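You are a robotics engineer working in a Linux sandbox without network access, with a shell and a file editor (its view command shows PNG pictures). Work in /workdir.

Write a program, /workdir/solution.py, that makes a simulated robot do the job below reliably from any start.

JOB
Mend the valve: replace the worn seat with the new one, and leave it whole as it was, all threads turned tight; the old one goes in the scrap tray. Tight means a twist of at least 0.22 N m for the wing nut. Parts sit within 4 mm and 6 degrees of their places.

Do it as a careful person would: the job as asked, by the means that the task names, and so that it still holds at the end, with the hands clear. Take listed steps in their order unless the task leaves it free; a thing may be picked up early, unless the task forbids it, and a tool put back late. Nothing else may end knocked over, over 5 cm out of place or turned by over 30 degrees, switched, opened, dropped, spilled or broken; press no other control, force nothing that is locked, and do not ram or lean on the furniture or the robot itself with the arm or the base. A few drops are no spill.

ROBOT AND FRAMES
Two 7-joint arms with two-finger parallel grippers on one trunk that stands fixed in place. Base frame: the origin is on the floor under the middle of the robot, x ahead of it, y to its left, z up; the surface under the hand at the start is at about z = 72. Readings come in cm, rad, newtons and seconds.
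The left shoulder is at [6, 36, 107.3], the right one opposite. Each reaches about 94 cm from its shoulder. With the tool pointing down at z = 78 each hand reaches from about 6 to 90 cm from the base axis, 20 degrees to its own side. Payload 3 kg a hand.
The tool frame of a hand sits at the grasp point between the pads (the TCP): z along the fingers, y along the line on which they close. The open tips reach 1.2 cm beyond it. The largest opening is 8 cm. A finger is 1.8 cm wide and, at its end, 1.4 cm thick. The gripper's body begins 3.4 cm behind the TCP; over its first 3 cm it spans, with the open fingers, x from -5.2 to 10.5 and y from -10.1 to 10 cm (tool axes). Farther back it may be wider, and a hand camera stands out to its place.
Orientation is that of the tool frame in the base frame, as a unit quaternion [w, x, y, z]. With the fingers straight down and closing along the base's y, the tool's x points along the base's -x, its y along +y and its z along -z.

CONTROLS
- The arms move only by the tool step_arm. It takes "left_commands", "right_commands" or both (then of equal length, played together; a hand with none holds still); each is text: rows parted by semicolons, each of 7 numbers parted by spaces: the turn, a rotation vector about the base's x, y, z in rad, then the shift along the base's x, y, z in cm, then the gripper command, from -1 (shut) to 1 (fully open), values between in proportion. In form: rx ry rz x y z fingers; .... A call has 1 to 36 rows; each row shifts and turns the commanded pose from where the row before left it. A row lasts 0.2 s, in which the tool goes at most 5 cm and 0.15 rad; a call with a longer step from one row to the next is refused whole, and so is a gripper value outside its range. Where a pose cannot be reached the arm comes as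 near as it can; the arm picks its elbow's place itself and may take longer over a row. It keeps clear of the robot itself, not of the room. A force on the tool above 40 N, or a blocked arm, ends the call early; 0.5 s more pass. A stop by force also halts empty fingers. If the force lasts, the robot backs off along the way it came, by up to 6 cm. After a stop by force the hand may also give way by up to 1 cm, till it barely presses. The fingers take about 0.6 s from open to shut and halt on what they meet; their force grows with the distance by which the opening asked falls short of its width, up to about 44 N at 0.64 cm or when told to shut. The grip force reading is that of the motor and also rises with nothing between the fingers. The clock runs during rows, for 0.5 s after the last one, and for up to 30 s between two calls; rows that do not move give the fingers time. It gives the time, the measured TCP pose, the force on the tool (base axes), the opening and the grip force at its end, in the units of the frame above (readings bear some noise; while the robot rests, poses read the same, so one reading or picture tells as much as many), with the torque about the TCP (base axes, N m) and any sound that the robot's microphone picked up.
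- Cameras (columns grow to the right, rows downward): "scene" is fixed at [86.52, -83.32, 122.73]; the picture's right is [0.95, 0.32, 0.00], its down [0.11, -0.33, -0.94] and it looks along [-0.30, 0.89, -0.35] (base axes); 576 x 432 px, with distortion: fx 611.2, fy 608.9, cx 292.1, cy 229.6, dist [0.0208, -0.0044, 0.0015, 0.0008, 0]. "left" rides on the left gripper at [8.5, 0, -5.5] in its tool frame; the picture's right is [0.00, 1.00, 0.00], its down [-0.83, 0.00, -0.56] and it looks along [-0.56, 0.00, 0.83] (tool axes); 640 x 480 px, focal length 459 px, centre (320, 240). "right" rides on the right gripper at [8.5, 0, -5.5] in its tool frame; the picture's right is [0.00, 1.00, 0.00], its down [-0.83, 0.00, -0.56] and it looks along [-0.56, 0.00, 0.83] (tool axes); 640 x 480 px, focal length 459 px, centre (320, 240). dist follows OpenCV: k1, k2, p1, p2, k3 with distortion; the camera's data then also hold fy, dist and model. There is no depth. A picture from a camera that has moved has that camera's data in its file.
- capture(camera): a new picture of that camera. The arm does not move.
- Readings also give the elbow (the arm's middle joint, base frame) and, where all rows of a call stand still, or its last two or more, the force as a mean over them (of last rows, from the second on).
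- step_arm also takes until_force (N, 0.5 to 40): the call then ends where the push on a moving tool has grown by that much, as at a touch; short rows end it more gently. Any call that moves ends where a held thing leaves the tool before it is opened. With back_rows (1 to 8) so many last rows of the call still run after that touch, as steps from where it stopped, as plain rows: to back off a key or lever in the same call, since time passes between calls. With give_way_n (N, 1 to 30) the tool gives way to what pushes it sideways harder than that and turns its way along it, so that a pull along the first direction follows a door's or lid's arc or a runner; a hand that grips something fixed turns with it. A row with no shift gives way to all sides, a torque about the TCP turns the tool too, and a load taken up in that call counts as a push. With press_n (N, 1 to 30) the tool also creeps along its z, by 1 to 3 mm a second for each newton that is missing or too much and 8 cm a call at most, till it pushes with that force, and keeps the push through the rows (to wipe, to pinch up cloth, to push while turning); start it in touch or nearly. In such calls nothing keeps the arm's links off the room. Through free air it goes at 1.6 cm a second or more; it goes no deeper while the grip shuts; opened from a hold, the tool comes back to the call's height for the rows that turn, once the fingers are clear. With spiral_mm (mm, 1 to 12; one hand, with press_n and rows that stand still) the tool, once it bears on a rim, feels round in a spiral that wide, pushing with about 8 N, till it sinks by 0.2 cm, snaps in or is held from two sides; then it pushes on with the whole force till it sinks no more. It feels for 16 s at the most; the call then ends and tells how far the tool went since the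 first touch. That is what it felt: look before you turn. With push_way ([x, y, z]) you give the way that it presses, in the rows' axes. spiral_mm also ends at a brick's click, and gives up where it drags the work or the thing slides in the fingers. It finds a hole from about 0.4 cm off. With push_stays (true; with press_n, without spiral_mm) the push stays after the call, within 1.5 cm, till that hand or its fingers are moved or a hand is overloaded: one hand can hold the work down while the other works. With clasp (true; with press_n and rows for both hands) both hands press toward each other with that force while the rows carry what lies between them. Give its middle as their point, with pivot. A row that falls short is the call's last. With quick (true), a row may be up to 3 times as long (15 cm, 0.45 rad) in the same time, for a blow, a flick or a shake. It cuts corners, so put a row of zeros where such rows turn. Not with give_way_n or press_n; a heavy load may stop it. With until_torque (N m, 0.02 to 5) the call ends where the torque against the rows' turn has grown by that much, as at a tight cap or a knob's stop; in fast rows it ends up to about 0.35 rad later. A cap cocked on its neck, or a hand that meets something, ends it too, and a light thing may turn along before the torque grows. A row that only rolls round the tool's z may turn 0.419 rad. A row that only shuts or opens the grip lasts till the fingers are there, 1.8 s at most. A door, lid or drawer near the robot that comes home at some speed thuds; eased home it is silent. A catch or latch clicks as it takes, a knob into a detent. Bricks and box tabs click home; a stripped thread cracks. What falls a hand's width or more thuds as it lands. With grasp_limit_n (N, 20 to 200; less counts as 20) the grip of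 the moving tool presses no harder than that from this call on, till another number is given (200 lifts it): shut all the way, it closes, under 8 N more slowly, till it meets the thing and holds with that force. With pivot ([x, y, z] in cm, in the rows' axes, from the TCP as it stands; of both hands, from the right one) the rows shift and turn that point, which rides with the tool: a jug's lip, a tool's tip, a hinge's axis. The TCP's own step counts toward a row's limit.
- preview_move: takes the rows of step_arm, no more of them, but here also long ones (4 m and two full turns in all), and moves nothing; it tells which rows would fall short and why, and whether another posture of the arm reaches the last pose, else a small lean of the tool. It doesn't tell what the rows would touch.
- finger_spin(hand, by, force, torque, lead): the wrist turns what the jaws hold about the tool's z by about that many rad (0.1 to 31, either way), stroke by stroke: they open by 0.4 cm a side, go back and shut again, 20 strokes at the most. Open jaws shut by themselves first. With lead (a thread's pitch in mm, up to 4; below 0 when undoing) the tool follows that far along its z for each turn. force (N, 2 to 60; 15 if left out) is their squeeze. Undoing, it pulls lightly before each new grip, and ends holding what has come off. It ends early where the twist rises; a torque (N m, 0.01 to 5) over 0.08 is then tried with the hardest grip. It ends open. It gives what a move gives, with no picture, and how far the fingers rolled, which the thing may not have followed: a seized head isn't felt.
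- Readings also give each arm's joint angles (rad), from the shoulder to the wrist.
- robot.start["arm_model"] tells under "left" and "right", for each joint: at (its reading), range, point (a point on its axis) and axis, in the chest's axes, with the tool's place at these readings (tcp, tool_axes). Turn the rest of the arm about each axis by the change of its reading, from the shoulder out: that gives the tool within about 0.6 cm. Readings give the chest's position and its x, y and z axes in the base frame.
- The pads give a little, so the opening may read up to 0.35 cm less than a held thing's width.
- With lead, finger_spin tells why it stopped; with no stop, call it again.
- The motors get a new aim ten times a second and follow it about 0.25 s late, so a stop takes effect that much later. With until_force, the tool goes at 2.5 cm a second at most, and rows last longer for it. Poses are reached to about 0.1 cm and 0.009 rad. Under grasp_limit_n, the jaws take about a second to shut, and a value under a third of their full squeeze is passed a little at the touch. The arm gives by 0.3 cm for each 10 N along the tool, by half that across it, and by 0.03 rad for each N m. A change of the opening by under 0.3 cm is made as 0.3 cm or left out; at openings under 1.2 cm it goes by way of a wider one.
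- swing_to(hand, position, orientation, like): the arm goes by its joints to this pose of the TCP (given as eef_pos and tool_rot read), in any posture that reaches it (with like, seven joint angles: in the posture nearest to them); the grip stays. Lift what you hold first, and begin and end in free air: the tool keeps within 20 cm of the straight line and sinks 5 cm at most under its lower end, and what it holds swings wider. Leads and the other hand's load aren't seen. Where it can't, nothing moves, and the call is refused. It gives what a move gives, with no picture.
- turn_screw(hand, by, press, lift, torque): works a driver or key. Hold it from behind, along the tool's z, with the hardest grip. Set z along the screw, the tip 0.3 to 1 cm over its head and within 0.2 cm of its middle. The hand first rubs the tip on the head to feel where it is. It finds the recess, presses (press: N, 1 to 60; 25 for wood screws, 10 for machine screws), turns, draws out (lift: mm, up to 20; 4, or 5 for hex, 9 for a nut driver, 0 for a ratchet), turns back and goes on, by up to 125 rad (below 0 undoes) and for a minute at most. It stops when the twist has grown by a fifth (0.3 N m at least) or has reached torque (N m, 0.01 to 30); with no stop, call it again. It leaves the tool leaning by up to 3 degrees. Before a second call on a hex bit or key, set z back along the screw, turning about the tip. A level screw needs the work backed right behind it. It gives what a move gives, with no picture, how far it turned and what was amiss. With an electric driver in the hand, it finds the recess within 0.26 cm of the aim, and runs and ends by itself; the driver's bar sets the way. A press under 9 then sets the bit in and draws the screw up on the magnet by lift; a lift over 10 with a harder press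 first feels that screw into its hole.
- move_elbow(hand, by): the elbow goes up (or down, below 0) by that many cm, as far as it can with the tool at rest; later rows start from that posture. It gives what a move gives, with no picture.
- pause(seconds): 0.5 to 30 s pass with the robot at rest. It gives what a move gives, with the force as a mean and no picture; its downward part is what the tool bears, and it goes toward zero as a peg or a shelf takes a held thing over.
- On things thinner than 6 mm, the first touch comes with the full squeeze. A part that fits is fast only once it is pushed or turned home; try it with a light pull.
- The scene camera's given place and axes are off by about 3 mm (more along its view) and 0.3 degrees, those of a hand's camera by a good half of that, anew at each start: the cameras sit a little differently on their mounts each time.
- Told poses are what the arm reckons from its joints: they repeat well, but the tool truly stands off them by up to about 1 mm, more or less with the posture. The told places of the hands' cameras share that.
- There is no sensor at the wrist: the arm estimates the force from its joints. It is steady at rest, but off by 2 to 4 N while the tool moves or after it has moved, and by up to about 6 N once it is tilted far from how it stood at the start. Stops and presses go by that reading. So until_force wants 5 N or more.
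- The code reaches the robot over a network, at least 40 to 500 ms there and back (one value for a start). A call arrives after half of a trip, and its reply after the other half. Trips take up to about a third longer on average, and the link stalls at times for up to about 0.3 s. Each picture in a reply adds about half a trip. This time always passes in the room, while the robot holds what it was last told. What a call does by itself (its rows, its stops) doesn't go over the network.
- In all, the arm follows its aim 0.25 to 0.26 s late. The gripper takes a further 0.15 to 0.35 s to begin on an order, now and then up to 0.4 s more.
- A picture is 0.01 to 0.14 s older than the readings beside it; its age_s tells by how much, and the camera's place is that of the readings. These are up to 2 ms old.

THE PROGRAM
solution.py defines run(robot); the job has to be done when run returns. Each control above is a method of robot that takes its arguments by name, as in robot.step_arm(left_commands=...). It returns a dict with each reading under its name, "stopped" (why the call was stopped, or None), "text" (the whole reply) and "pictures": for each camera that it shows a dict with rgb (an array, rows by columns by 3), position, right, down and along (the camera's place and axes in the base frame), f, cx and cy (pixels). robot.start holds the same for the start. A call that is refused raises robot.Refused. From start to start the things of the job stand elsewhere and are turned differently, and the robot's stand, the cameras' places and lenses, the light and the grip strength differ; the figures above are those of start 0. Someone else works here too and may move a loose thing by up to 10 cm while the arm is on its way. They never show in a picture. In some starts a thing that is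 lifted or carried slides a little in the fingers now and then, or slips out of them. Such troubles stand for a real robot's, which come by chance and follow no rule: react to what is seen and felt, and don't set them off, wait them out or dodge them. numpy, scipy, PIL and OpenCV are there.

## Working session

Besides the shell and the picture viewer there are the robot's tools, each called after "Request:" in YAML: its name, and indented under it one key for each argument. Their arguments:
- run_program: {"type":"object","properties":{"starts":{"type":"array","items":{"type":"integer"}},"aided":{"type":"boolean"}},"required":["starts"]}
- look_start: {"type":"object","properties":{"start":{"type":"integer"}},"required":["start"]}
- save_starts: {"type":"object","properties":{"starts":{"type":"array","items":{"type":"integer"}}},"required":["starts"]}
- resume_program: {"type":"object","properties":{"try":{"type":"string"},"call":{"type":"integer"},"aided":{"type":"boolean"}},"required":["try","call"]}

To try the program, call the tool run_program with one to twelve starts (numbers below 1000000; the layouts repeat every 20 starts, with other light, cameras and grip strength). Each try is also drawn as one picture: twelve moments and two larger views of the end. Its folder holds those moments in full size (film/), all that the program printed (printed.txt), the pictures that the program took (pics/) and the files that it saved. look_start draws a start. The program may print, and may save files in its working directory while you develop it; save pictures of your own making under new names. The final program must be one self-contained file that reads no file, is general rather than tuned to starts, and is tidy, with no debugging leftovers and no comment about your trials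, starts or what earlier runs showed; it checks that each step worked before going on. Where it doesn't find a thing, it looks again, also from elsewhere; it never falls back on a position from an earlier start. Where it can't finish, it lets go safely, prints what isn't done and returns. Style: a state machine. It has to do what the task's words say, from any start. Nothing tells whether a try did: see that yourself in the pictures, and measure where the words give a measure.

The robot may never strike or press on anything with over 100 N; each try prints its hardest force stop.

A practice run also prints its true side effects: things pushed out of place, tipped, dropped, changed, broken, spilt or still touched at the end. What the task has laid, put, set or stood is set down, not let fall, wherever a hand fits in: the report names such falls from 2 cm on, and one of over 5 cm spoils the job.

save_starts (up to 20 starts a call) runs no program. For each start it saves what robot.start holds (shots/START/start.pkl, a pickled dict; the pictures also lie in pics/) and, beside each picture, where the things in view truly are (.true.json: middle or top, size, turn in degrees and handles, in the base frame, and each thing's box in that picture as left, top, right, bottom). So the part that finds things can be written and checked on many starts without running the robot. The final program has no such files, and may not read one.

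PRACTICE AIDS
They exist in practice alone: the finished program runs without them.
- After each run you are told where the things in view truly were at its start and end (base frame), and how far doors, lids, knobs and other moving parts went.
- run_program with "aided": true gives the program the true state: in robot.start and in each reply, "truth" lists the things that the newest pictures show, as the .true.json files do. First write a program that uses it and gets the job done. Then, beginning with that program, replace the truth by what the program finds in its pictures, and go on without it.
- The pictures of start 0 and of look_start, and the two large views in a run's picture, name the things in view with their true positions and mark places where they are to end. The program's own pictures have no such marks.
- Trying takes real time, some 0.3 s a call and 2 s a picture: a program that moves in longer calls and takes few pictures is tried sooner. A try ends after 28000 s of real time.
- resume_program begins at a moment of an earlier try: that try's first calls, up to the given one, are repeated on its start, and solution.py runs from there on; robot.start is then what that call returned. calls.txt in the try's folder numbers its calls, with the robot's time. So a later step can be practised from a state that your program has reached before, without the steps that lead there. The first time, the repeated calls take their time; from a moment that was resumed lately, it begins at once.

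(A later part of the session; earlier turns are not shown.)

View /workdir/tmp/a.png

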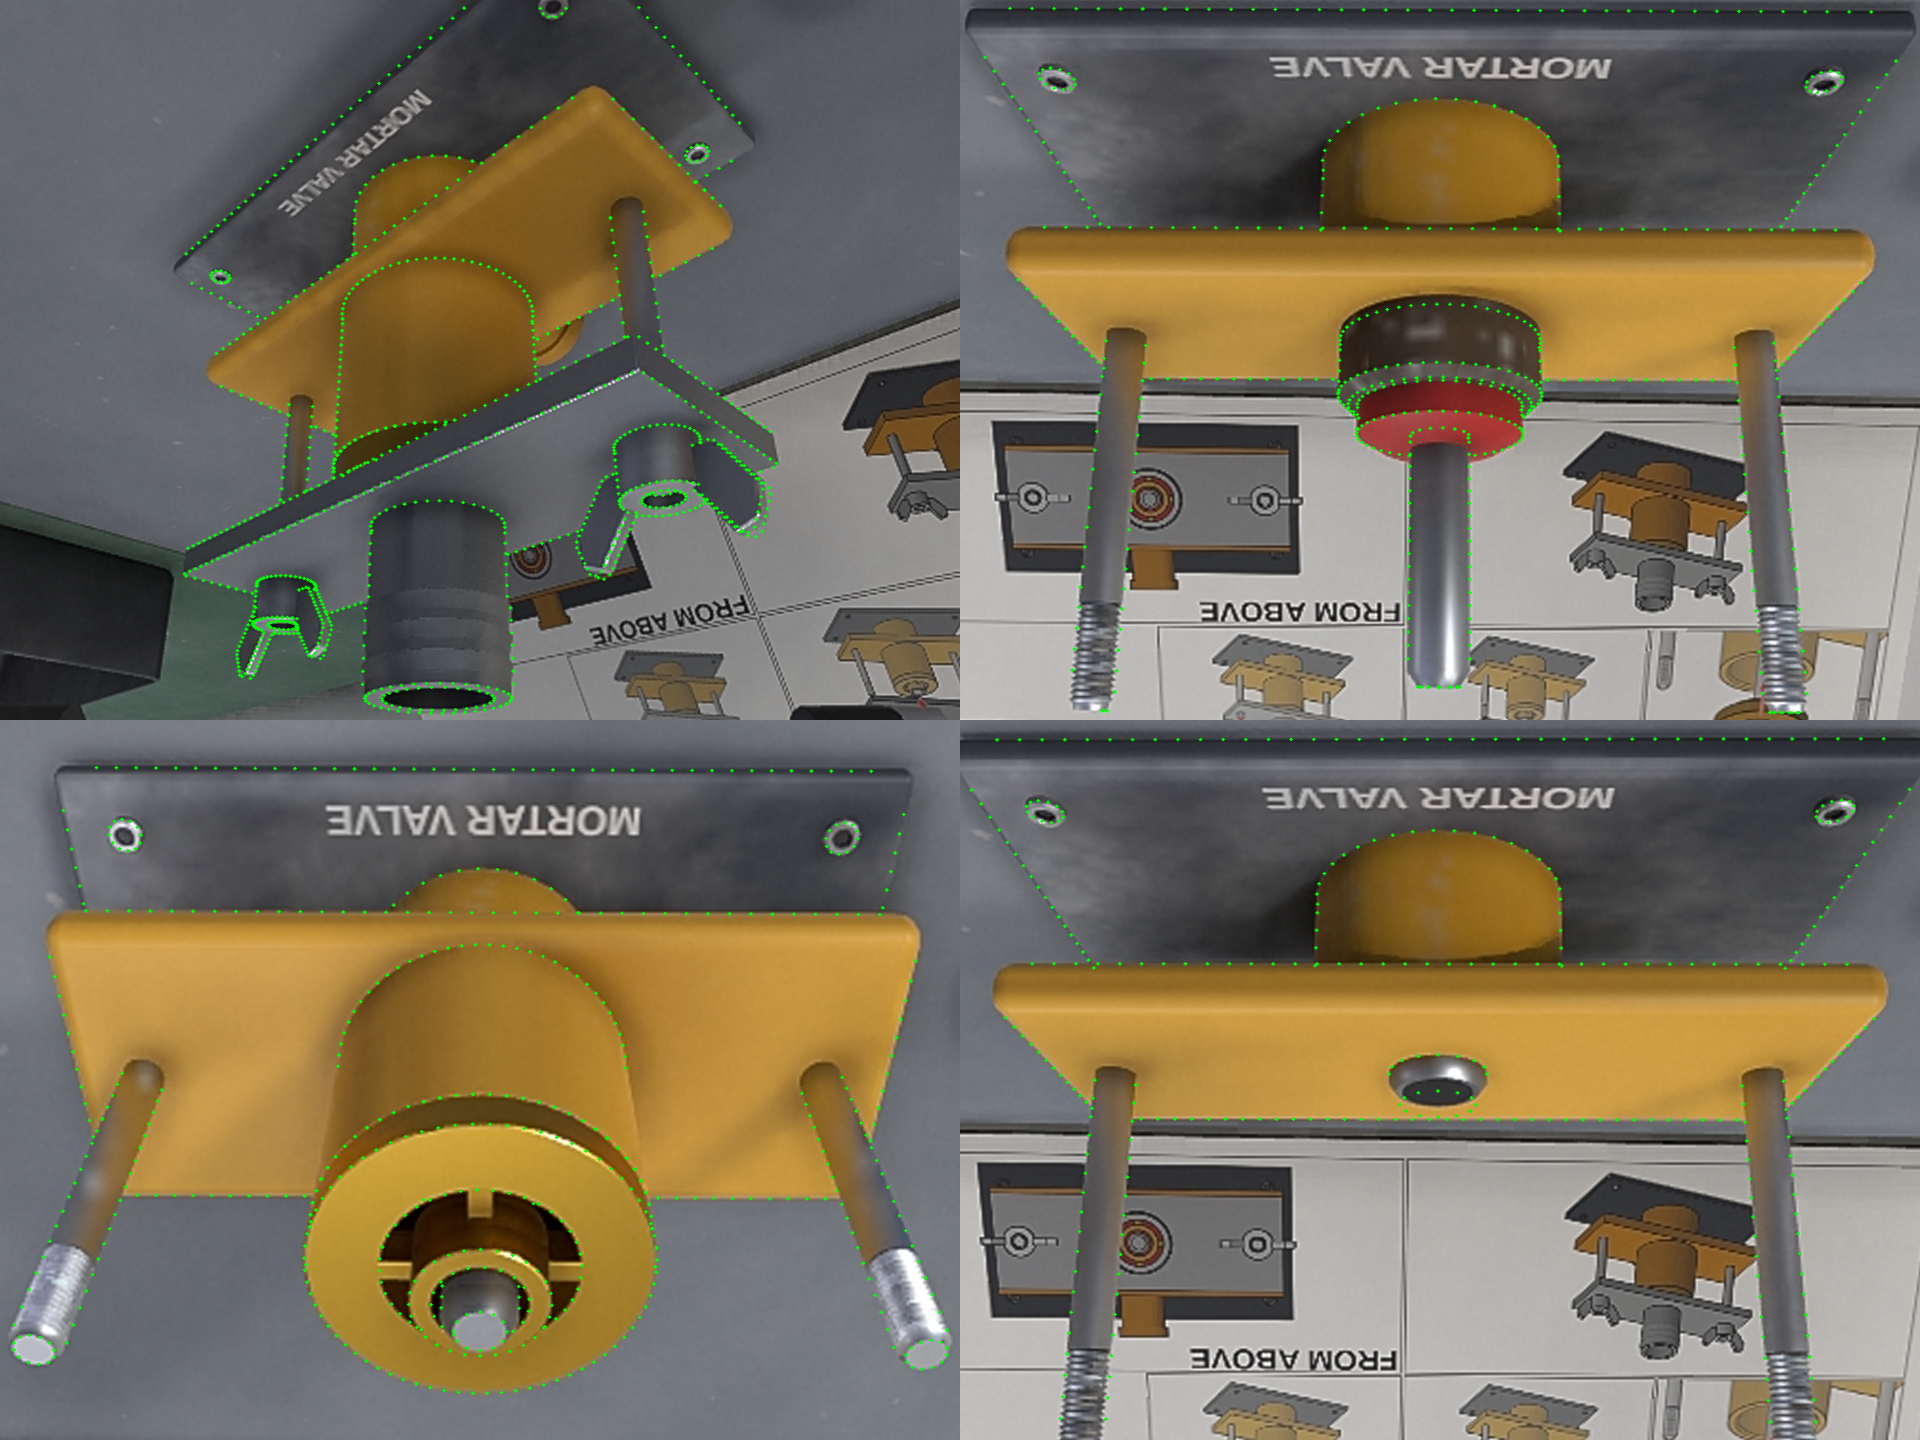

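```bash
cd /workdir && ls -la . src dev runs && cat src/00_head.py src/10_shape.py
```

```text
.:
total 44
drwxr-xr-x  9 agent agent 4096 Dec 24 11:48 .
drwxr-xr-x 22 root  root  4096 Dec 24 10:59 ..
drwxr-xr-x  2 agent agent 4096 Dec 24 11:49 dev
drwxr-xr-x  2 agent agent 4096 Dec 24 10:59 pics
drwxr-xr-x 11 agent agent 4096 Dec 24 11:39 runs
drwxr-xr-x 22 agent agent 4096 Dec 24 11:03 shots
-rw-r--r--  1 agent agent 4213 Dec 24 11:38 solution.py
drwxr-xr-x  2 agent agent 4096 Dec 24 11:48 src
drwxr-xr-x  3 agent agent 4096 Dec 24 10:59 start0
drwxr-xr-x  2 agent agent 4096 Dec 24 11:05 tmp

dev:
total 68
drwxr-xr-x 2 agent agent 4096 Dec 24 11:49 .
drwxr-xr-x 9 agent agent 4096 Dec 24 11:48 ..
-rw-r--r-- 1 agent agent 2959 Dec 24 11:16 base.py
-rw-r--r-- 1 agent agent  776 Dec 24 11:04 e1.py
-rw-r--r-- 1 agent agent  771 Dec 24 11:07 e2.py
-rw-r--r-- 1 agent agent 1695 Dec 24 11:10 e3.py
-rw-r--r-- 1 agent agent 1627 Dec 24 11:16 e4.py
-rw-r--r-- 1 agent agent 1209 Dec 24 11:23 e5.py
-rw-r--r-- 1 agent agent 1268 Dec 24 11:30 e6.py
-rw-r--r-- 1 agent agent 1254 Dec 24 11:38 e7.py
-rw-r--r-- 1 agent agent  574 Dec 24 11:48 m0.py
-rw-r--r-- 1 agent agent  453 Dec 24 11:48 m1.py
-rw-r--r-- 1 agent agent 2348 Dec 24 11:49 m2.py
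-rw-r--r-- 1 agent agent  518 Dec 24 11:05 mont.py
-rw-r--r-- 1 agent agent 3007 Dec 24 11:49 shapes_fit.py
-rw-r--r-- 1 agent agent 1058 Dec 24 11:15 tools.py
-rw-r--r-- 1 agent agent  894 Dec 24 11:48 viz.py

runs:
total 44
drwxr-xr-x 11 agent agent 4096 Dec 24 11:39 .
drwxr-xr-x  9 agent agent 4096 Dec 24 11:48 ..
drwxr-xr-x  4 agent agent 4096 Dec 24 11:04 002_start0
drwxr-xr-x  4 agent agent 4096 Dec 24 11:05 003_start0
drwxr-xr-x  4 agent agent 4096 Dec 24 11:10 004_start0
drwxr-xr-x  4 agent agent 4096 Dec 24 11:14 005_start0
drwxr-xr-x  4 agent agent 4096 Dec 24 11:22 006_start0
drwxr-xr-x  4 agent agent 4096 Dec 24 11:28 007_start0
drwxr-xr-x  4 agent agent 4096 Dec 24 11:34 008_start0
drwxr-xr-x  4 agent agent 4096 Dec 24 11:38 009_start0
drwxr-xr-x  4 agent agent 4096 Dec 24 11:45 010_start0

src:
total 32
drwxr-xr-x 2 agent agent 4096 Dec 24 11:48 .
drwxr-xr-x 9 agent agent 4096 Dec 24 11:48 ..
-rw-r--r-- 1 agent agent 2219 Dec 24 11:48 00_head.py
-rw-r--r-- 1 agent agent 4868 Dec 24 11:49 10_shape.py
-rw-r--r-- 1 agent agent 9019 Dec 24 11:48 30_vision.py
"""Mend the valve: take it apart, scrap the worn seat, fit the new one, and build it up again.

Every part is known by its shape. Its pose, on the bench, on the valve or in the fingers, comes
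from fitting the outline of that shape to the edges in the hand camera's pictures.
Lengths are in cm, angles in rad, forces in N.
"""
import math

import cv2
import numpy as np
from scipy import ndimage
from scipy.spatial.transform import Rotation

PI = math.pi
UP = np.array([0.0, 0.0, 1.0])


# ---------------------------------------------------------------------------------- geometry

def vec(*values):
    return np.array(values, float)


def turn(rotvec):
    return Rotation.from_rotvec(rotvec).as_matrix()


def rotvec(matrix):
    return Rotation.from_matrix(matrix).as_rotvec()


def unit(v):
    return v / np.maximum(np.linalg.norm(v, axis=-1, keepdims=True), 1e-9)


def wrap(angle, period=2 * PI):
    return (angle + period / 2) % period - period / 2


def bearing(v):
    return math.atan2(v[1], v[0])


def level(angle):
    return vec(math.cos(angle), math.sin(angle), 0.0)


def apart(a, b):
    """Distance between two points as seen from above."""
    return math.hypot(a[0] - b[0], a[1] - b[1])


class Pose:
    """A rigid placement: calling it maps local points outward, back() maps them inward."""

    def __init__(self, p=(0, 0, 0), R=None):
        self.p = np.array(p, float)
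        self.R = np.eye(3) if R is None else R

    @staticmethod
    def upright(p, yaw=0.0):
        return Pose(p, turn(UP * yaw))

    def __call__(self, points):
        return np.asarray(points, float) @ self.R.T + self.p

    def back(self, points):
        return (np.asarray(points, float) - self.p) @ self.R

    def __mul__(self, other):
        return Pose(self(other.p), self.R @ other.R)

    def inverse(self):
        return Pose(-self.p @ self.R, self.R.T)

    def shifted(self, by):
        return Pose(self.p + by, self.R)

    def turned(self, by, about):
        R = turn(by)
        return Pose(about + R @ (self.p - about), R @ self.R)

    @property
    def yaw(self):
        return bearing(self.R[:, 0])

    @property
    def tilt(self):
        return math.acos(np.clip(self.R[2, 2], -1, 1))


# ------------------------------------------------------------------------------------ shapes

class Shape:
    """Solids (upright tubes and convex blocks) that hide things, and edges that show."""

    SKIN = 0.04

    def __init__(self, gap=0.25):
        self.gap = gap
        self.tubes, self.blocks = [], []
        self.points, self.tangents, self.facings = np.zeros((3, 0, 3))
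        self.bulges = np.zeros(0)

    def _edge(self, points, tangents, bulge=0.0, facing=(0, 0, 0)):
        """With a bulge, the edge is the limb of a rod about the points; with facing, of a quarter rod."""
        for b in (bulge, -bulge) if bulge else (0.0,):
            self.points = np.vstack([self.points, points])
            self.tangents = np.vstack([self.tangents, tangents])
            self.facings = np.vstack([self.facings, np.tile(unit(vec(*facing)), (len(points), 1))])
            self.bulges = np.append(self.bulges, np.full(len(points), b))

    def line(self, a, b, bulge=0.0, facing=(0, 0, 0)):
        a, b = vec(*a), vec(*b)
        n = max(1, round(np.linalg.norm(b - a) / self.gap))
        self._edge(a + np.outer((np.arange(n) + 0.5) / n, b - a), np.tile(unit(b - a), (n, 1)), bulge, facing)

    def circle(self, r, z, x=0.0, y=0.0):
        n = max(12, round(2 * PI * r / self.gap))
        a = np.arange(n) * 2 * PI / n
        c, s = np.cos(a), np.sin(a)
        self._edge(np.column_stack([x + r * c, y + r * s, z + 0 * a]), np.column_stack([-s, c, 0 * a]))

    def tube(self, r, z0, z1, bore=0.0, x=0.0, limbs=True):
        self.tubes.append((x, bore, r, z0, z1))
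        if limbs:
            self.line((x, 0, z0), (x, 0, z1), r)

    def prism(self, corners, through, edges=None):
        """A convex face swept along a vector; edges names the face's sides that show."""
        corners, through = np.array(corners, float), vec(*through)
        normals = unit(np.cross(np.roll(corners, -1, 0) - corners, through))
        normals *= np.sign(np.sum(normals * (corners - corners.mean(0)), 1))[:, None]
        normals = np.vstack([normals, -unit(through), unit(through)])
        self.blocks.append((normals, np.sum(normals * np.vstack([corners, corners[0], corners[0] + through]), 1)))
        for i in range(len(corners)) if edges is None else edges:
            a, b = corners[i], corners[(i + 1) % len(corners)]
            self.line(a, b)
            self.line(a + through, b + through)

    def box(self, x, y, z, edges=None):
        self.prism([(x[0], y[0], z[0]), (x[1], y[0], z[0]), (x[1], y[1], z[0]), (x[0], y[1], z[0])],
                   (0, 0, z[1] - z[0]), edges)

    def slab(self, x, y, z0, z1, r):
        """A plate of these half sizes whose edges are rounded by r."""
        self.box((0.3 * r - x, x - 0.3 * r), (0.3 * r - y, y - 0.3 * r), (z0 + 0.3 * r, z1 - 0.3 * r), ())
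        for z, up in ((z0 + r, -1), (z1 - r, 1)):
            for s in (-1, 1):
                self.line((0.5 - x, s * (y - r), z), (x - 0.5, s * (y - r), z), r, (0, s, up))
                self.line((s * (x - r), 0.5 - y, z), (s * (x - r), y - 0.5, z), r, (s, 0, up))

    def hides(self, points, eye):
        """Which points have a solid of this shape between them and the eye."""
        ray = eye - points
        ray[np.abs(ray) < 1e-9] = 1e-9
        hidden = np.zeros(len(points), bool)
        for normals, offsets in self.blocks:
            rate = ray @ normals.T
            t = (offsets - self.SKIN - points @ normals.T) / np.where(np.abs(rate) < 1e-9, 1e-9, rate)
            enter = np.where(rate <= -1e-9, t, 0).max(1).clip(0)
            hidden |= enter < np.where(rate > -1e-9, t, 1).min(1)
        flat = np.sum(ray[:, :2] ** 2, 1)
        for x, bore, r, z0, z1 in self.tubes:
            rel = points[:, :2] - (x, 0)
            mid = -np.sum(rel * ray[:, :2], 1) / flat
            miss = np.sum(rel ** 2, 1) - mid ** 2 * flat
            half = np.sqrt(np.maximum((r - self.SKIN) ** 2 - miss, 0) / flat)
            ta, tb = (z0 + self.SKIN - points[:, 2]) / ray[:, 2], (z1 - self.SKIN - points[:, 2]) / ray[:, 2]
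            enter = np.maximum(np.minimum(ta, tb), mid - half).clip(0)
            leave = np.minimum(np.minimum(np.maximum(ta, tb), mid + half), 1)
            hit = enter < leave
            if bore:
                half = np.sqrt(np.maximum((bore + self.SKIN) ** 2 - miss, 0) / flat)
                hit &= (enter < mid - half) | (leave > mid + half)
            hidden |= hit
        return hidden

    def outline(self, eye):
        """The edge points that can be seen from the eye, and their tangents."""
        out = unit(np.cross(self.tangents, eye - self.points)) * self.bulges[:, None]
        points = self.points + out
        shown = np.sum((unit(out) - 0.7 * self.facings) * self.facings, 1) >= 0
        shown &= ~self.hides(points, eye)
        return points[shown], self.tangents[shown]
```

```bash
cd /workdir && cat src/30_vision.py dev/base.py dev/tools.py dev/viz.py
```

```text
# ------------------------------------------------------------------------------------ vision

def sample(image, px):
    """Image values at pixel positions of any array shape."""
    flat = np.asarray(px, np.float32).reshape(-1, 2)
    grid = np.resize(flat, (len(flat) // 1000 + 1, 1000, 2)) if len(flat) else np.zeros((1, 1, 2), np.float32)
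    values = cv2.remap(image, grid, None, cv2.INTER_LINEAR, borderMode=cv2.BORDER_REPLICATE)
    return values.reshape((-1,) + image.shape[2:])[:len(flat)].reshape(px.shape[:-1] + image.shape[2:])


class Shot:
    """One picture with its camera. A hand camera's told place is corrected by the hand's calibration."""

    def __init__(self, picture, hand=None):
        self.told = Pose(picture["position"], Rotation.from_matrix(
            np.column_stack([picture["right"], picture["down"], picture["along"]])).as_matrix())
        self.focal = vec(picture["f"], picture.get("fy", picture["f"]))
        self.centre = vec(picture["cx"], picture["cy"]) - 0.5
        self.dist = picture.get("dist")
        self.hand = hand
        self.blockers = []
        self.image = cv2.GaussianBlur(np.asarray(picture["rgb"], np.float32), (0, 0), 0.8)
        self.size = vec(*self.image.shape[1::-1])
        self.gain = 1 / (cv2.GaussianBlur(self.image.mean(2), (0, 0), 4) + 0.3 * self.image.mean())
        gx, gy = (cv2.Sobel(self.image, cv2.CV_32F, *d) / 8 * self.gain[..., None] for d in ((1, 0), (0, 1)))
        self.tensor = np.dstack([(gx * gx - gy * gy).mean(2), (2 * gx * gy).mean(2), (gx * gx + gy * gy).mean(2)])
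        self.faint = max(0.012, 3.0 * math.sqrt(np.quantile(self.tensor[::4, ::4, 2], 0.35)))

    @property
    def camera(self):
        return self.told * self.hand.calibration if self.hand else self.told

    def project(self, points):
        q = self.camera.back(points)
        xy = q[..., :2] / np.maximum(q[..., 2:], 1e-3)
        if self.dist is not None:
            r2 = np.minimum(np.sum(xy ** 2, -1, keepdims=True), 2.0)
            xy = xy * (1 + self.dist[0] * r2 + self.dist[1] * r2 ** 2)
        return np.clip(self.centre + self.focal * xy, -1e4, 1e4)

    def on_plane(self, px, z):
        """Where the rays of these pixels meet the level z."""
        camera = self.camera
        xy = (np.asarray(px, float) - self.centre) / self.focal
        ray = np.concatenate([xy, np.ones(xy.shape[:-1] + (1,))], -1) @ camera.R.T
        return camera.p + ray * ((z - camera.p[2]) / np.minimum(ray[..., 2:], -1e-3))

    def inside(self, px, margin=4):
        return np.all((px > margin) & (px < self.size - 1 - margin), -1)

    def sees(self, points, others=()):
        shown = self.inside(self.project(points))
        for shape, pose in list(others) + self.blockers:
            if shown.any():
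                shown[shown] = ~shape.hides(pose.back(points[shown]), pose.back(self.camera.p))
        return shown

    def outline(self, bodies, others=()):
        """Visible edge points and tangents of (shape, pose) pairs, in the base frame."""
        points, tangents = [], []
        for body in bodies:
            shape, pose = body
            p, t = shape.outline(pose.back(self.camera.p))
            p, t = pose(p), t @ pose.R.T
            shown = self.sees(p, [b for b in bodies if b is not body] + list(others))
            points.append(p[shown])
            tangents.append(t[shown])
        return np.vstack(points), np.vstack(tangents)

    def normals(self, points, tangents):
        px = self.project(points)
        return px, unit(self.project(points + 0.01 * tangents) - px)[..., ::-1] * (1, -1)

    def agreement(self, px, normals, tensor=None):
        """0 to 1 for each pixel: how clearly an edge with that normal runs there."""
        t = sample(self.tensor if tensor is None else tensor, px)
        nx, ny = normals[..., 0], normals[..., 1]
        match = (t[..., 0] * (nx * nx - ny * ny) + t[..., 1] * 2 * nx * ny) / (t[..., 2] + 1e-9)
        return np.clip(match, 0, 1) ** 3 * t[..., 2] / (t[..., 2] + self.faint ** 2)

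    def nearest_edges(self, px, normals, reach):
        """Offset along each normal to the likeliest edge within reach, and a weight for it."""
        steps = np.arange(-reach - 1, reach + 1.01, 0.5)
        line = px[:, None] + steps[:, None] * normals[:, None]
        beside = (normals[:, ::-1] * (1.2, -1.2))[:, None]
        profile = sum(sample(self.image, line + k * beside) for k in (-1, 0, 1)) / 3
        slope = np.sqrt(np.mean((profile[:, 2:] - profile[:, :-2]) ** 2, -1)) * sample(self.gain, px)[:, None]
        before, here, after = slope[:, :-2], slope[:, 1:-1], slope[:, 2:]
        steps = steps[2:-2]
        merit = np.sqrt(here) * np.exp(-0.9 * (steps / reach) ** 2) * ((here >= before) & (here > after))
        best = np.arange(len(px)), merit.argmax(1)
        before, here, after = before[best], here[best], after[best]
        offset = steps[best[1]] + 0.25 * np.clip((after - before) / np.maximum(2 * here - before - after, 1e-9), -1, 1)
        return offset, (merit[best] > 0) * here ** 2 / (here ** 2 + (2 * self.faint) ** 2)


class Fit:
    """A fitted pose, the share of its outline that shows as edges, and the number of points in view."""

    def __init__(self, pose, score, count):
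        self.pose, self.score, self.count = pose, score, count


def judge(shots, shapes, pose, others=()):
    marks = []
    for shot in shots:
        px, normals = shot.normals(*shot.outline([(s, pose * at) for s, at in shapes], others))
        marks.append(np.max([shot.agreement(px + k * normals, normals) for k in (-0.7, 0, 0.7)], 0))
    marks = np.concatenate(marks)
    return Fit(pose, marks.sum() / (len(marks) + 5), len(marks))


def refine(shots, shapes, pose, spread, others=(), axes=np.eye(3), about=None, reaches=(5, 3, 2, 2), hand=None):
    """Fit the pose of a rigid group of (shape, local pose) pairs to the edges in the shots.

    spread is the doubt in shift and turn along the given axes. With a hand, the mounting
    error of its camera is fitted along with the pose.
    """
    about = pose.back(pose.p if about is None else about)
    spread = np.maximum(np.concatenate([spread, CAMERA_DOUBT * (hand is not None)]), 1e-6)
    total = np.zeros(12)
    if hand:
        total[6:] = np.concatenate([hand.calibration.p, rotvec(hand.calibration.R)])
    for reach in reaches:
        centre = pose(about)
        rows, offsets, weights = [], [], []
        for shot in shots:
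            points, tangents = shot.outline([(s, pose * at) for s, at in shapes], others)
            px, normals = shot.normals(points, tangents)
            offset, weight = shot.nearest_edges(px, normals, reach)
            camera = shot.camera
            q = camera.back(points)
            n = normals * shot.focal / q[:, 2:]
            local = np.column_stack([n, -np.sum(n * q[:, :2], 1) / q[:, 2]])
            pull = local @ camera.R.T
            rows.append(np.hstack([pull @ axes, np.cross(points - centre, pull) @ axes, -local, -np.cross(q, local)]))
            offsets.append(offset)
            weights.append(weight)
        rows, offsets, weights = np.vstack(rows), np.concatenate(offsets), np.concatenate(weights)
        step = np.zeros(12)
        for scale in (reach / 2, reach / 3, reach / 4, reach / 4):
            w = 0.15 * weights / (1 + ((offsets - rows @ step) / scale) ** 2)
            step = np.linalg.solve(rows.T @ (rows * w[:, None]) + np.diag(spread ** -2),
                                   rows.T @ (w * offsets) - total / spread ** 2)
        total += step
        pose = pose.turned(axes @ step[3:6], centre).shifted(axes @ step[:3])
        if hand:
            hand.calibration = hand.calibration * Pose(step[6:9], turn(step[9:]))
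    return judge(shots, shapes, pose, others)


def sweep(shot, shapes, poses, shifts, others=(), blur=1.5, keep=3):
    """The few best of these poses, each tried at all of the shifts."""
    tensor = cv2.GaussianBlur(shot.tensor, (0, 0), blur)
    found = []
    for pose in poses:
        points, tangents = shot.outline([(s, pose * at) for s, at in shapes], others)
        every = len(points) // 160 + 1
        points, tangents = points[::every], tangents[::every]
        if len(points) < 8:
            continue
        normals = shot.normals(points, tangents)[1]
        px = shot.project(points + shifts[:, None])
        marks = (shot.agreement(px, normals, tensor) * shot.inside(px, 1)).sum(1) / (len(points) + 5)
        for _ in range(2):
            best = marks.argmax()
            found.append((marks[best], pose.shifted(shifts[best])))
            marks[np.linalg.norm(shifts - shifts[best], axis=1) < 0.35] = 0
    return [pose for _, pose in sorted(found, key=lambda f: -f[0])[:keep]]


def grid(a, b, step):
    """Shifts that fill the parallelogram from -a - b to a + b."""
    spans = [np.linspace(-1, 1, 2 * max(1, round(np.linalg.norm(v) / step)) + 1) for v in (a, b)]
    return (spans[0][:, None, None] * a + spans[1][None, :, None] * b).reshape(-1, 3)
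import math, pickle
import numpy as np
import cv2
from scipy.spatial.transform import Rotation as Rot

def quat_R(q):
    return Rot.from_quat([q[1], q[2], q[3], q[0]]).as_matrix()
def R_quat(R):
    x, y, z, w = Rot.from_matrix(R).as_quat()
    return [float(w), float(x), float(y), float(z)]
def Rz(a):
    return Rot.from_rotvec([0, 0, a]).as_matrix()
def down(yaw, pitch=0.0):
    """yaw: heading the camera looks to; pitch>0 tips the fingers forward"""
    return Rz(yaw) @ Rot.from_rotvec([0, -pitch, 0]).as_matrix() @ np.diag([-1.0, 1.0, -1.0])
CAM_P = np.array([8.5, 0, -5.5]); CAM_A = np.array([-0.5637, 0, 0.826])

class Arm:
    def __init__(s, robot, hand):
        s.r = robot; s.h = hand; s.last = robot.start; s.g = min(1, robot.start[hand + '_grip_width'] / 4 - 1)
    @property
    def p(s): return np.array(s.last[s.h + '_eef_pos'], float)
    @property
    def R(s): return quat_R(s.last[s.h + '_tool_rot'])
    def rows(s, rows, **kw):
        txt = '; '.join(' '.join(f'{v:.5f}' for v in r) for r in rows)
        s.last = s.r.step_arm(**{s.h + '_commands': txt}, **kw)
        return s.last
    def go(s, p=None, R=None, g=None, step=4.0, rstep=0.14, **kw):
        p = s.p if p is None else np.array(p, float); R = s.R if R is None else R
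        if g is not None: s.g = g
        while True:
            d = p - s.p; rv = Rot.from_matrix(R @ s.R.T).as_rotvec()
            n = max(1, math.ceil(np.linalg.norm(d) / step), math.ceil(np.linalg.norm(rv) / rstep))
            s.rows([[*(rv / n), *(d / n), s.g]] * min(n, 36), **kw)
            if n <= 36 or s.last['stopped']: return s.last
    def view(s, target, dist, yaw, pitch):
        R = down(yaw, pitch)
        p = np.array(target) - dist * (R @ CAM_A) - R @ CAM_P
        return s.go(p, R)
    def cap(s):
        s.shot = s.r.capture(camera=s.h)
        return s.shot['pictures'][s.h]

def show(tag, r, h='right'):
    print(tag, r.get('clock'), r.get(h + '_eef_pos'), r.get(h + '_tool_rot'), 'F', r.get(h + '_ft_force'), 'M', r.get(h + '_moment'), 'w', r.get(h + '_grip_width'), r.get(h + '_gripper_force'), 'j7', r.get(h + '_joint angles', [0])[-1], 'STOP', r['stopped'])
    extra = [l for l in r['text'].split('\n') if not l.startswith(('left_', 'right_', 'chest', 'clock', 'right joints', 'left joints'))]
    if extra: print('     ', extra)
def truth(r, names):
    for t in r.get('truth') or []:
        if any(n in t['name'] for n in names): print('      T', {k: v for k, v in t.items()})

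VC = np.array([67.105, -14.78, 0]); VY = math.radians(-45)
def W(u, v, z): return VC + Rz(VY) @ np.array([u, v, z], float)
def D(deg, pitch=0): return down(VY + math.radians(deg), pitch)
def G(w): return w / 4 - 1
def setdown(a, z, w):
    p = a.p; a.go([p[0], p[1], z + 0.6], step=3)
    show('down', a.rows([[0, 0, 0, 0, 0, -0.1, a.g]] * 14, until_force=5))
    a.cap()
    a.g = G(w); show('open', a.rows([[0, 0, 0, 0, 0, 0, a.g]]))
    a.go(a.p + [0, 0, 6], step=2); a.cap()
import json, pickle, glob, math, numpy as np, cv2
def load_pic(f):
    d = json.load(open(f[:-4] + '.json'))
    for k in ('position', 'right', 'down', 'along', 'dist'):
        if k in d: d[k] = np.array(d[k], float)
    d['rgb'] = cv2.imread(f)[:, :, ::-1].copy()
    return d
def proj(c, P):
    d = np.asarray(P, float) - c['position']
    z = d @ c['along']; x = d @ c['right'] / z; y = d @ c['down'] / z
    if 'dist' in c:
        k1, k2, p1, p2, k3 = c['dist']; r2 = x * x + y * y; k = 1 + k1 * r2 + k2 * r2 * r2
        x, y = x * k + 2 * p1 * x * y + p2 * (r2 + 2 * x * x), y * k + p1 * (r2 + 2 * y * y) + 2 * p2 * x * y
    u = np.stack([c['cx'] + c['f'] * x, c['cy'] + c.get('fy', c['f']) * y], -1)
    u[z < 1] = -1e4
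    return u
def things(s):
    T = {}
    for c in ['scene', 'left', 'right']:
        for t in json.load(open(f'shots/{s}/pics/000_{c}.true.json'))['things']:
            T[(t['name'], tuple(t.get('centre', t.get('top'))))] = t
    return list(T.values())
def start(s): return pickle.load(open(f'shots/{s}/start.pkl', 'rb'))
import cv2, numpy as np
def overlay(shot, rgb, bodies, others=(), sc=2, crop=True, pad=25, size=None):
    px, n = shot.normals(*shot.outline(bodies, others))
    x0,y0,x1,y1=0,0,rgb.shape[1],rgb.shape[0]
    if crop and len(px):
        c=(px.min(0)+px.max(0))/2; h=max((px.max(0)-px.min(0))*[1,4/3])/2+pad
        x0,y0,x1,y1=c[0]-h,c[1]-h*.75,c[0]+h,c[1]+h*.75
    if size: sc=size/(x1-x0)
    M=np.array([[sc,0,-x0*sc],[0,sc,-y0*sc]],float)
    im=cv2.warpAffine(np.ascontiguousarray(rgb[:,:,::-1]),M,(size,size*3//4) if size else (int((x1-x0)*sc),int((y1-y0)*sc)),flags=cv2.INTER_CUBIC)
    for p in px: cv2.circle(im,tuple(((p@M[:,:2].T+M[:,2])*16).astype(int)),18,(0,255,0),-1,cv2.LINE_AA,4)
    return im
def tile(ims, cols, out):
    ims=list(ims)
    while len(ims)%cols: ims.append(ims[0]*0)
    cv2.imwrite(out,np.vstack([np.hstack(ims[i:i+cols]) for i in range(0,len(ims),cols)]))
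```

```bash
cd /workdir && cat dev/shapes_fit.py dev/m0.py dev/m2.py dev/e7.py; cat shots/0/pics/*scene*.true.json | head -150
```

```text
# parametric shapes, for measuring
CAMERA_DOUBT = vec(0.2, 0.2, 0.3, 0.004, 0.004, 0.004)
P = dict(bx=8.5, by=4.5, bz=0.5, brho=0.1, fx=8.0, fy=2.9, fz0=3.5, frho=0.3, ped=2.6, su=6.6, sr=0.4, sz=12.0, stip=0.3, spr=1.0, spz=5.0, sptop=0.8, scx=7.3, scy=3.3, scr=0.35,
         sbore=1.1, sch=0.2, sich=0.2, pdz=1.5, psr=0.6, ptip=0.4, bbore=2.25, gbore=1.6, ghub=1.0, ghole=0.7, chole=0.5, cpr=1.7, cbore=1.4, ctop=1.7, cbarb=1.8,
         nz=1.3, nbore=0.45, wt=0.18, w1x=1.2, w1z=0.3, w2x=2.1, w2z=1.8, w3x=2.1, w3z=2.5, w4x=1.7, w5x=0.8, w5z=1.3)
def body_shape(P=P):
    s = Shape(0.4); r = P['frho']
    s.slab(P['bx'],P['by'],0,P['bz'],P['brho']); s.slab(P['fx'],P['fy'],P['fz0'],4.5,r)
    s.tube(P['ped'], P['bz'], P['fz0']); s.circle(P['ped'],P['bz'])
    s.box((-1.3,1.3),(0,5.2),(0.8,3.4),())
    for x in (-P['su'], P['su']):
        s.tube(P['sr'], 4.5, P['sz']-0.15, x=x); s.circle(P['stip'], P['sz'], x)
    for x in (-1,1):
        for y in (-1,1): s.circle(P['scr'], P['bz']+0.1, x*P['scx'], y*P['scy'])
    s.tube(P['spr'], 4.5, P['spz']-0.2, limbs=False); s.circle(P['spr'],4.5); s.circle(P['sptop'],P['spz'])
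    return s
def seat_shape(P=P):
    s = Shape(); c=P['sch']; i=P['sich']
    s.tube(2.1, c, 1.6-c, P['sbore']); s.tube(2.1-c, 0, 1.6, P['sbore']+i, limbs=False)
    for r,z in ((2.1,c),(2.1,1.6-c),(2.1-c,1.6),(P['sbore']+i,1.6),(P['sbore'],1.6-i)): s.circle(r,z)
    return s
def poppet_shape(P=P):
    s = Shape()
    s.tube(1.0,0,0.8); s.tube(1.7,0.8,P['pdz']); s.tube(P['psr'],P['pdz'],6.0); s.tube(P['ptip'],6.0,6.4,limbs=False)
    for r,z in ((1.7,0.8),(1.7,P['pdz']),(P['psr'],P['pdz']),(P['ptip'],6.4)): s.circle(r,z)
    return s
def barrel_shape(P=P):
    s = Shape(); s.tube(2.8,0,5,P['bbore'])
    for r,z in ((2.8,0),(2.8,5),(P['bbore'],5)): s.circle(r,z)
    return s
def guide_shape(P=P):
    s = Shape(); s.tube(2.15,0,0.5,P['gbore'],limbs=False); s.tube(2.8,0.5,1.3,P['gbore']); s.tube(P['ghub'],0.5,2.1,P['ghole'],limbs=False)
    for r,z in ((2.8,0.5),(2.8,1.3),(P['gbore'],1.3),(P['ghub'],2.1),(P['ghole'],2.1)): s.circle(r,z)
    return s
def cover_shape(P=P):
    s = Shape(0.3); s.box((-8,8),(-2.8,2.8),(0,0.8)); s.tube(P['cpr'],0.8,2.8,P['cbore']); s.tube(P['cbarb'],2.8,5.0,P['cbore']); s.tube(P['ctop'],5.0,5.2,P['cbore'],limbs=False)
    for r,z in ((P['cpr'],0.8),(P['ctop'],5.2),(P['cbore'],5.2)): s.circle(r,z)
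    for x in (-P['su'],P['su']): s.circle(P['chole'],0.8,x)
    return s
def nut_shape(P=P):
    s = Shape(0.15); s.tube(0.9,0,P['nz'],P['nbore'])
    for r,z in ((0.9,0),(0.9,P['nz']),(P['nbore'],P['nz'])): s.circle(r,z)
    w=[(0.8,P['w1z']),(P['w1x'],P['w1z']),(P['w2x'],P['w2z']),(P['w3x'],P['w3z']),(P['w4x'],P['w3z']),(P['w5x'],P['w5z'])]
    for k in (-1,1): s.prism([(k*x,-P['wt'],z) for x,z in w],(0,2*P['wt'],0),range(5))
    return s
def fingers(w):
    s=Shape()
    for k in (-1,1):
        s.prism([(-1.1,k*y,z) for y,z in ((w/2+.05,1.3),(w/2+1.5,1.3),(w/2+2.8,-2),(w/2+2.8,-6),(w/2+.05,-6))],(2.2,0,0),())
    return s
import sys; sys.path.insert(0,'dev')
from tools import load_pic
from viz import *
for f in ('src/00_head.py','src/10_shape.py','src/30_vision.py','dev/shapes_fit.py'): exec(open(f).read())
class H: calibration=Pose()
hand=H()
MOUNT=Pose((8.49,0,-5.46),np.array([[0,-.8269,-.5623],[1,0,0],[0,-.5623,.8269]]))
def S(run,i,w=8):
    p=load_pic(f'runs/{run:03d}_start0/pics/{i:03d}_right.png'); s=Shot(p,hand); s.rgb=p['rgb']; s.tool=s.told*MOUNT.inverse(); s.blockers=[(fingers(w),s.tool)]; return s
V=Pose.upright((67.105,-14.78,72),-PI/4)
def at(z,u=0): return Pose((u,0,z))
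exec(open('dev/m0.py').read())
mk=dict(body=body_shape,seat=seat_shape,poppet=poppet_shape,barrel=barrel_shape,guide=guide_shape,cover=cover_shape,nut=nut_shape)
st=[('body',0,0),('seat',4.5,0),('poppet',5.3,0),('barrel',4.5,0),('guide',9,0),('cover',10.3,0),('nut',11.1,6.6),('nut',11.1,-6.6)]
data=[]
for run,ids,w,n in ((3,(22,24,27,29),8,8),(4,(3,6),4,8),(6,(141,),2.8,7),(6,(205,),5,6),(6,(221,223,226,228),5,5),(7,(234,),7,5),(7,(250,252,255),7,4),(7,(271,274),7,3),(7,(277,),3,3),(7,(296,298),3,2),(7,(301,),5.6,2),(7,(317,319),5.4,1)):
    for i in ids: data.append([S(run,i,w),st[:n],V])
sh={k:f() for k,f in mk.items()}
def group(items): return [(sh[k],at(z,u)) for k,z,u in items]
def cost(name):
    tot=0;cnt=0
    for s,items,pose in data:
        b=[(sh[k],pose*at(z,u)) for k,z,u in items]
        mine=[x for x,it in zip(b,items) if it[0]==name]; rest=[x for x,it in zip(b,items) if it[0]!=name]
        if not mine: continue
        px,n=s.normals(*s.outline(mine,rest))
        if len(px)==0: continue
        o,w=s.nearest_edges(px,n,4)
        tot+=np.sum(w*np.exp(-o**2/(2*1.0**2)));cnt+=len(o)
    return tot/cnt
par=dict(body='bx by bz fx fy fz0 frho ped su sr sz stip spr spz sptop scx scy scr',seat='sbore sch sich',poppet='pdz psr ptip',barrel='bbore',guide='gbore ghub ghole',cover='chole cpr cbore ctop cbarb',nut='nz nbore wt w1x w1z w2x w2z w3x w3z w4x w5x w5z')
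for it in range(3):
    f=refine([d[0] for d in data[:6]],group(st),V,vec(.1,.1,.05,0,0,.003),hand=hand,reaches=(5,3,2,2))
    print('cal',hand.calibration.p.round(3),rotvec(hand.calibration.R).round(4),f.pose.p.round(3),f.score)
    for d in data:
        d[2]=refine([d[0]],group(d[1]),f.pose,vec(.1,.1,.1,.002,.002,.003),reaches=(5,3,2,2)).pose
    if it==2: print(np.round([d[2].p-V.p for d in data],2).tolist())
    for name,keys in par.items():
        for k in keys.split():
            v0=P[k]; r=[]
            ds=np.array([-3,-2,-1,0,1,2,3])*(0.06,0.03,0.015)[it]
            for d in ds:
                P[k]=max(0.02,v0+d); sh[name]=mk[name](); r.append(cost(name))
            P[k]=round(max(0.02,v0+ds[np.argmax(r)]),3); sh[name]=mk[name]()
    print({k:float(v) for k,v in P.items()})
ims=[overlay(data[i][0],data[i][0].rgb,[(sh[k],data[i][2]*at(z,u)) for k,z,u in data[i][1]],size=960,pad=5) for i in (2,17,9,23)]
tile(ims,2,'tmp/a.png')
def run(robot):
    a = Arm(robot, 'right'); a.last = robot.step_arm(right_commands='0 0 0 0 0 0 -1'); a.g = -1
    Z = [0, 0, 0, 0, 0, 0, -1]
    show('down', a.rows([[0, 0, 0, 0, 0, -0.1, -1]] * 20, until_force=5)); a.cap(); truth(a.shot, ['nut'])
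    show('press', a.rows([[0, 0, 0, 0, 0, -0.1, -1]] + [Z] * 2))
    pitch = 0.125; o = G(3.4)
    for k in range(20):
        if k < 10: r = a.rows([[0, 0, -math.pi / 8, 0, 0, -pitch / 16, -1]] * 8 + [Z] * 2); show('turn%d' % k, r)
        else:
            for j in range(16):
                r = a.rows([[0, 0, -math.pi / 16, 0, 0, -pitch / 32, -1]] + [Z] * 2); show('  t%d.%d' % (k, j), r)
                if r['stopped'] or 'crack' in r['text']: break
            if r['stopped'] or 'crack' in r['text'] or r['right_moment'][2] > 0.6: break
        if k < 2:
            show('pull', a.rows([[0, 0, 0, 0, 0, 0.45, -1]] + [Z] * 2)); a.cap(); truth(a.shot, ['nut'])
            show('back', a.rows([[0, 0, 0, 0, 0, -0.45 + (0.1 if k == 1 else 0), -1]] + [Z] * 2))
        a.rows([[0, 0, 0, 0, 0, 0, o]] + [[0, 0, 0, 0, 0, 2.8, o]] + [[0, 0, math.pi / 8, 0, 0, 0, o]] * 8 + [[0, 0, 0, 0, 0, -1.4, o]] * 2 + [[0, 0, 0, 0, 0, 0, o], Z])
        show('regrip', a.last)
    a.cap(); truth(a.shot, ['nut'])
{"time_s": 0.0, "things": [{"name": "new seat", "centre": [56.4, -5.6, 72.8], "size": [4.2, 4.2, 1.6], "yaw": -79.0, "tilt": 0, "foot_top_z": [72.0, 73.6], "box": [252, 336, 279, 359]}, {"name": "valve barrel", "centre": [67.1, -14.8, 79.0], "size": [5.6, 5.6, 5.0], "yaw": -45.0, "tilt": 0, "foot_top_z": [76.5, 81.5], "box": [295, 339, 336, 382]}, {"name": "stem guide", "centre": [67.1, -14.8, 82.0], "size": [5.6, 5.6, 2.1], "yaw": -45.0, "tilt": 0, "foot_top_z": [81.0, 83.1], "box": [295, 335, 307, 347]}, {"name": "outlet cover", "centre": [67.1, -14.8, 84.9], "size": [16.0, 5.6, 5.2], "yaw": -45.0, "tilt": 0, "foot_top_z": [82.3, 87.5], "box": [272, 291, 367, 367]}, {"name": "wing nut", "centre": [62.4, -10.1, 84.3], "size": [4.2, 1.8, 2.5], "yaw": -45.0, "tilt": 0, "foot_top_z": [83.1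, 85.6], "box": [286, 286, 301, 308]}, {"name": "wing nut", "centre": [71.8, -19.4, 84.3], "size": [4.2, 1.8, 2.5], "yaw": -45.0, "tilt": 0, "foot_top_z": [83.1, 85.6], "box": [332, 326, 353, 354]}, {"name": "scrap", "top": [51.5, 7.0, 72.4], "size": [9.4, 11.4], "yaw": -64.0}, {"name": "scrap tray", "centre": [51.5, 7.0, 73.2], "size": [10.0, 12.0, 2.5], "yaw": -64.0, "tilt": 0, "foot_top_z": [72.0, 74.5], "box": [230, 284, 298, 325]}]}
```

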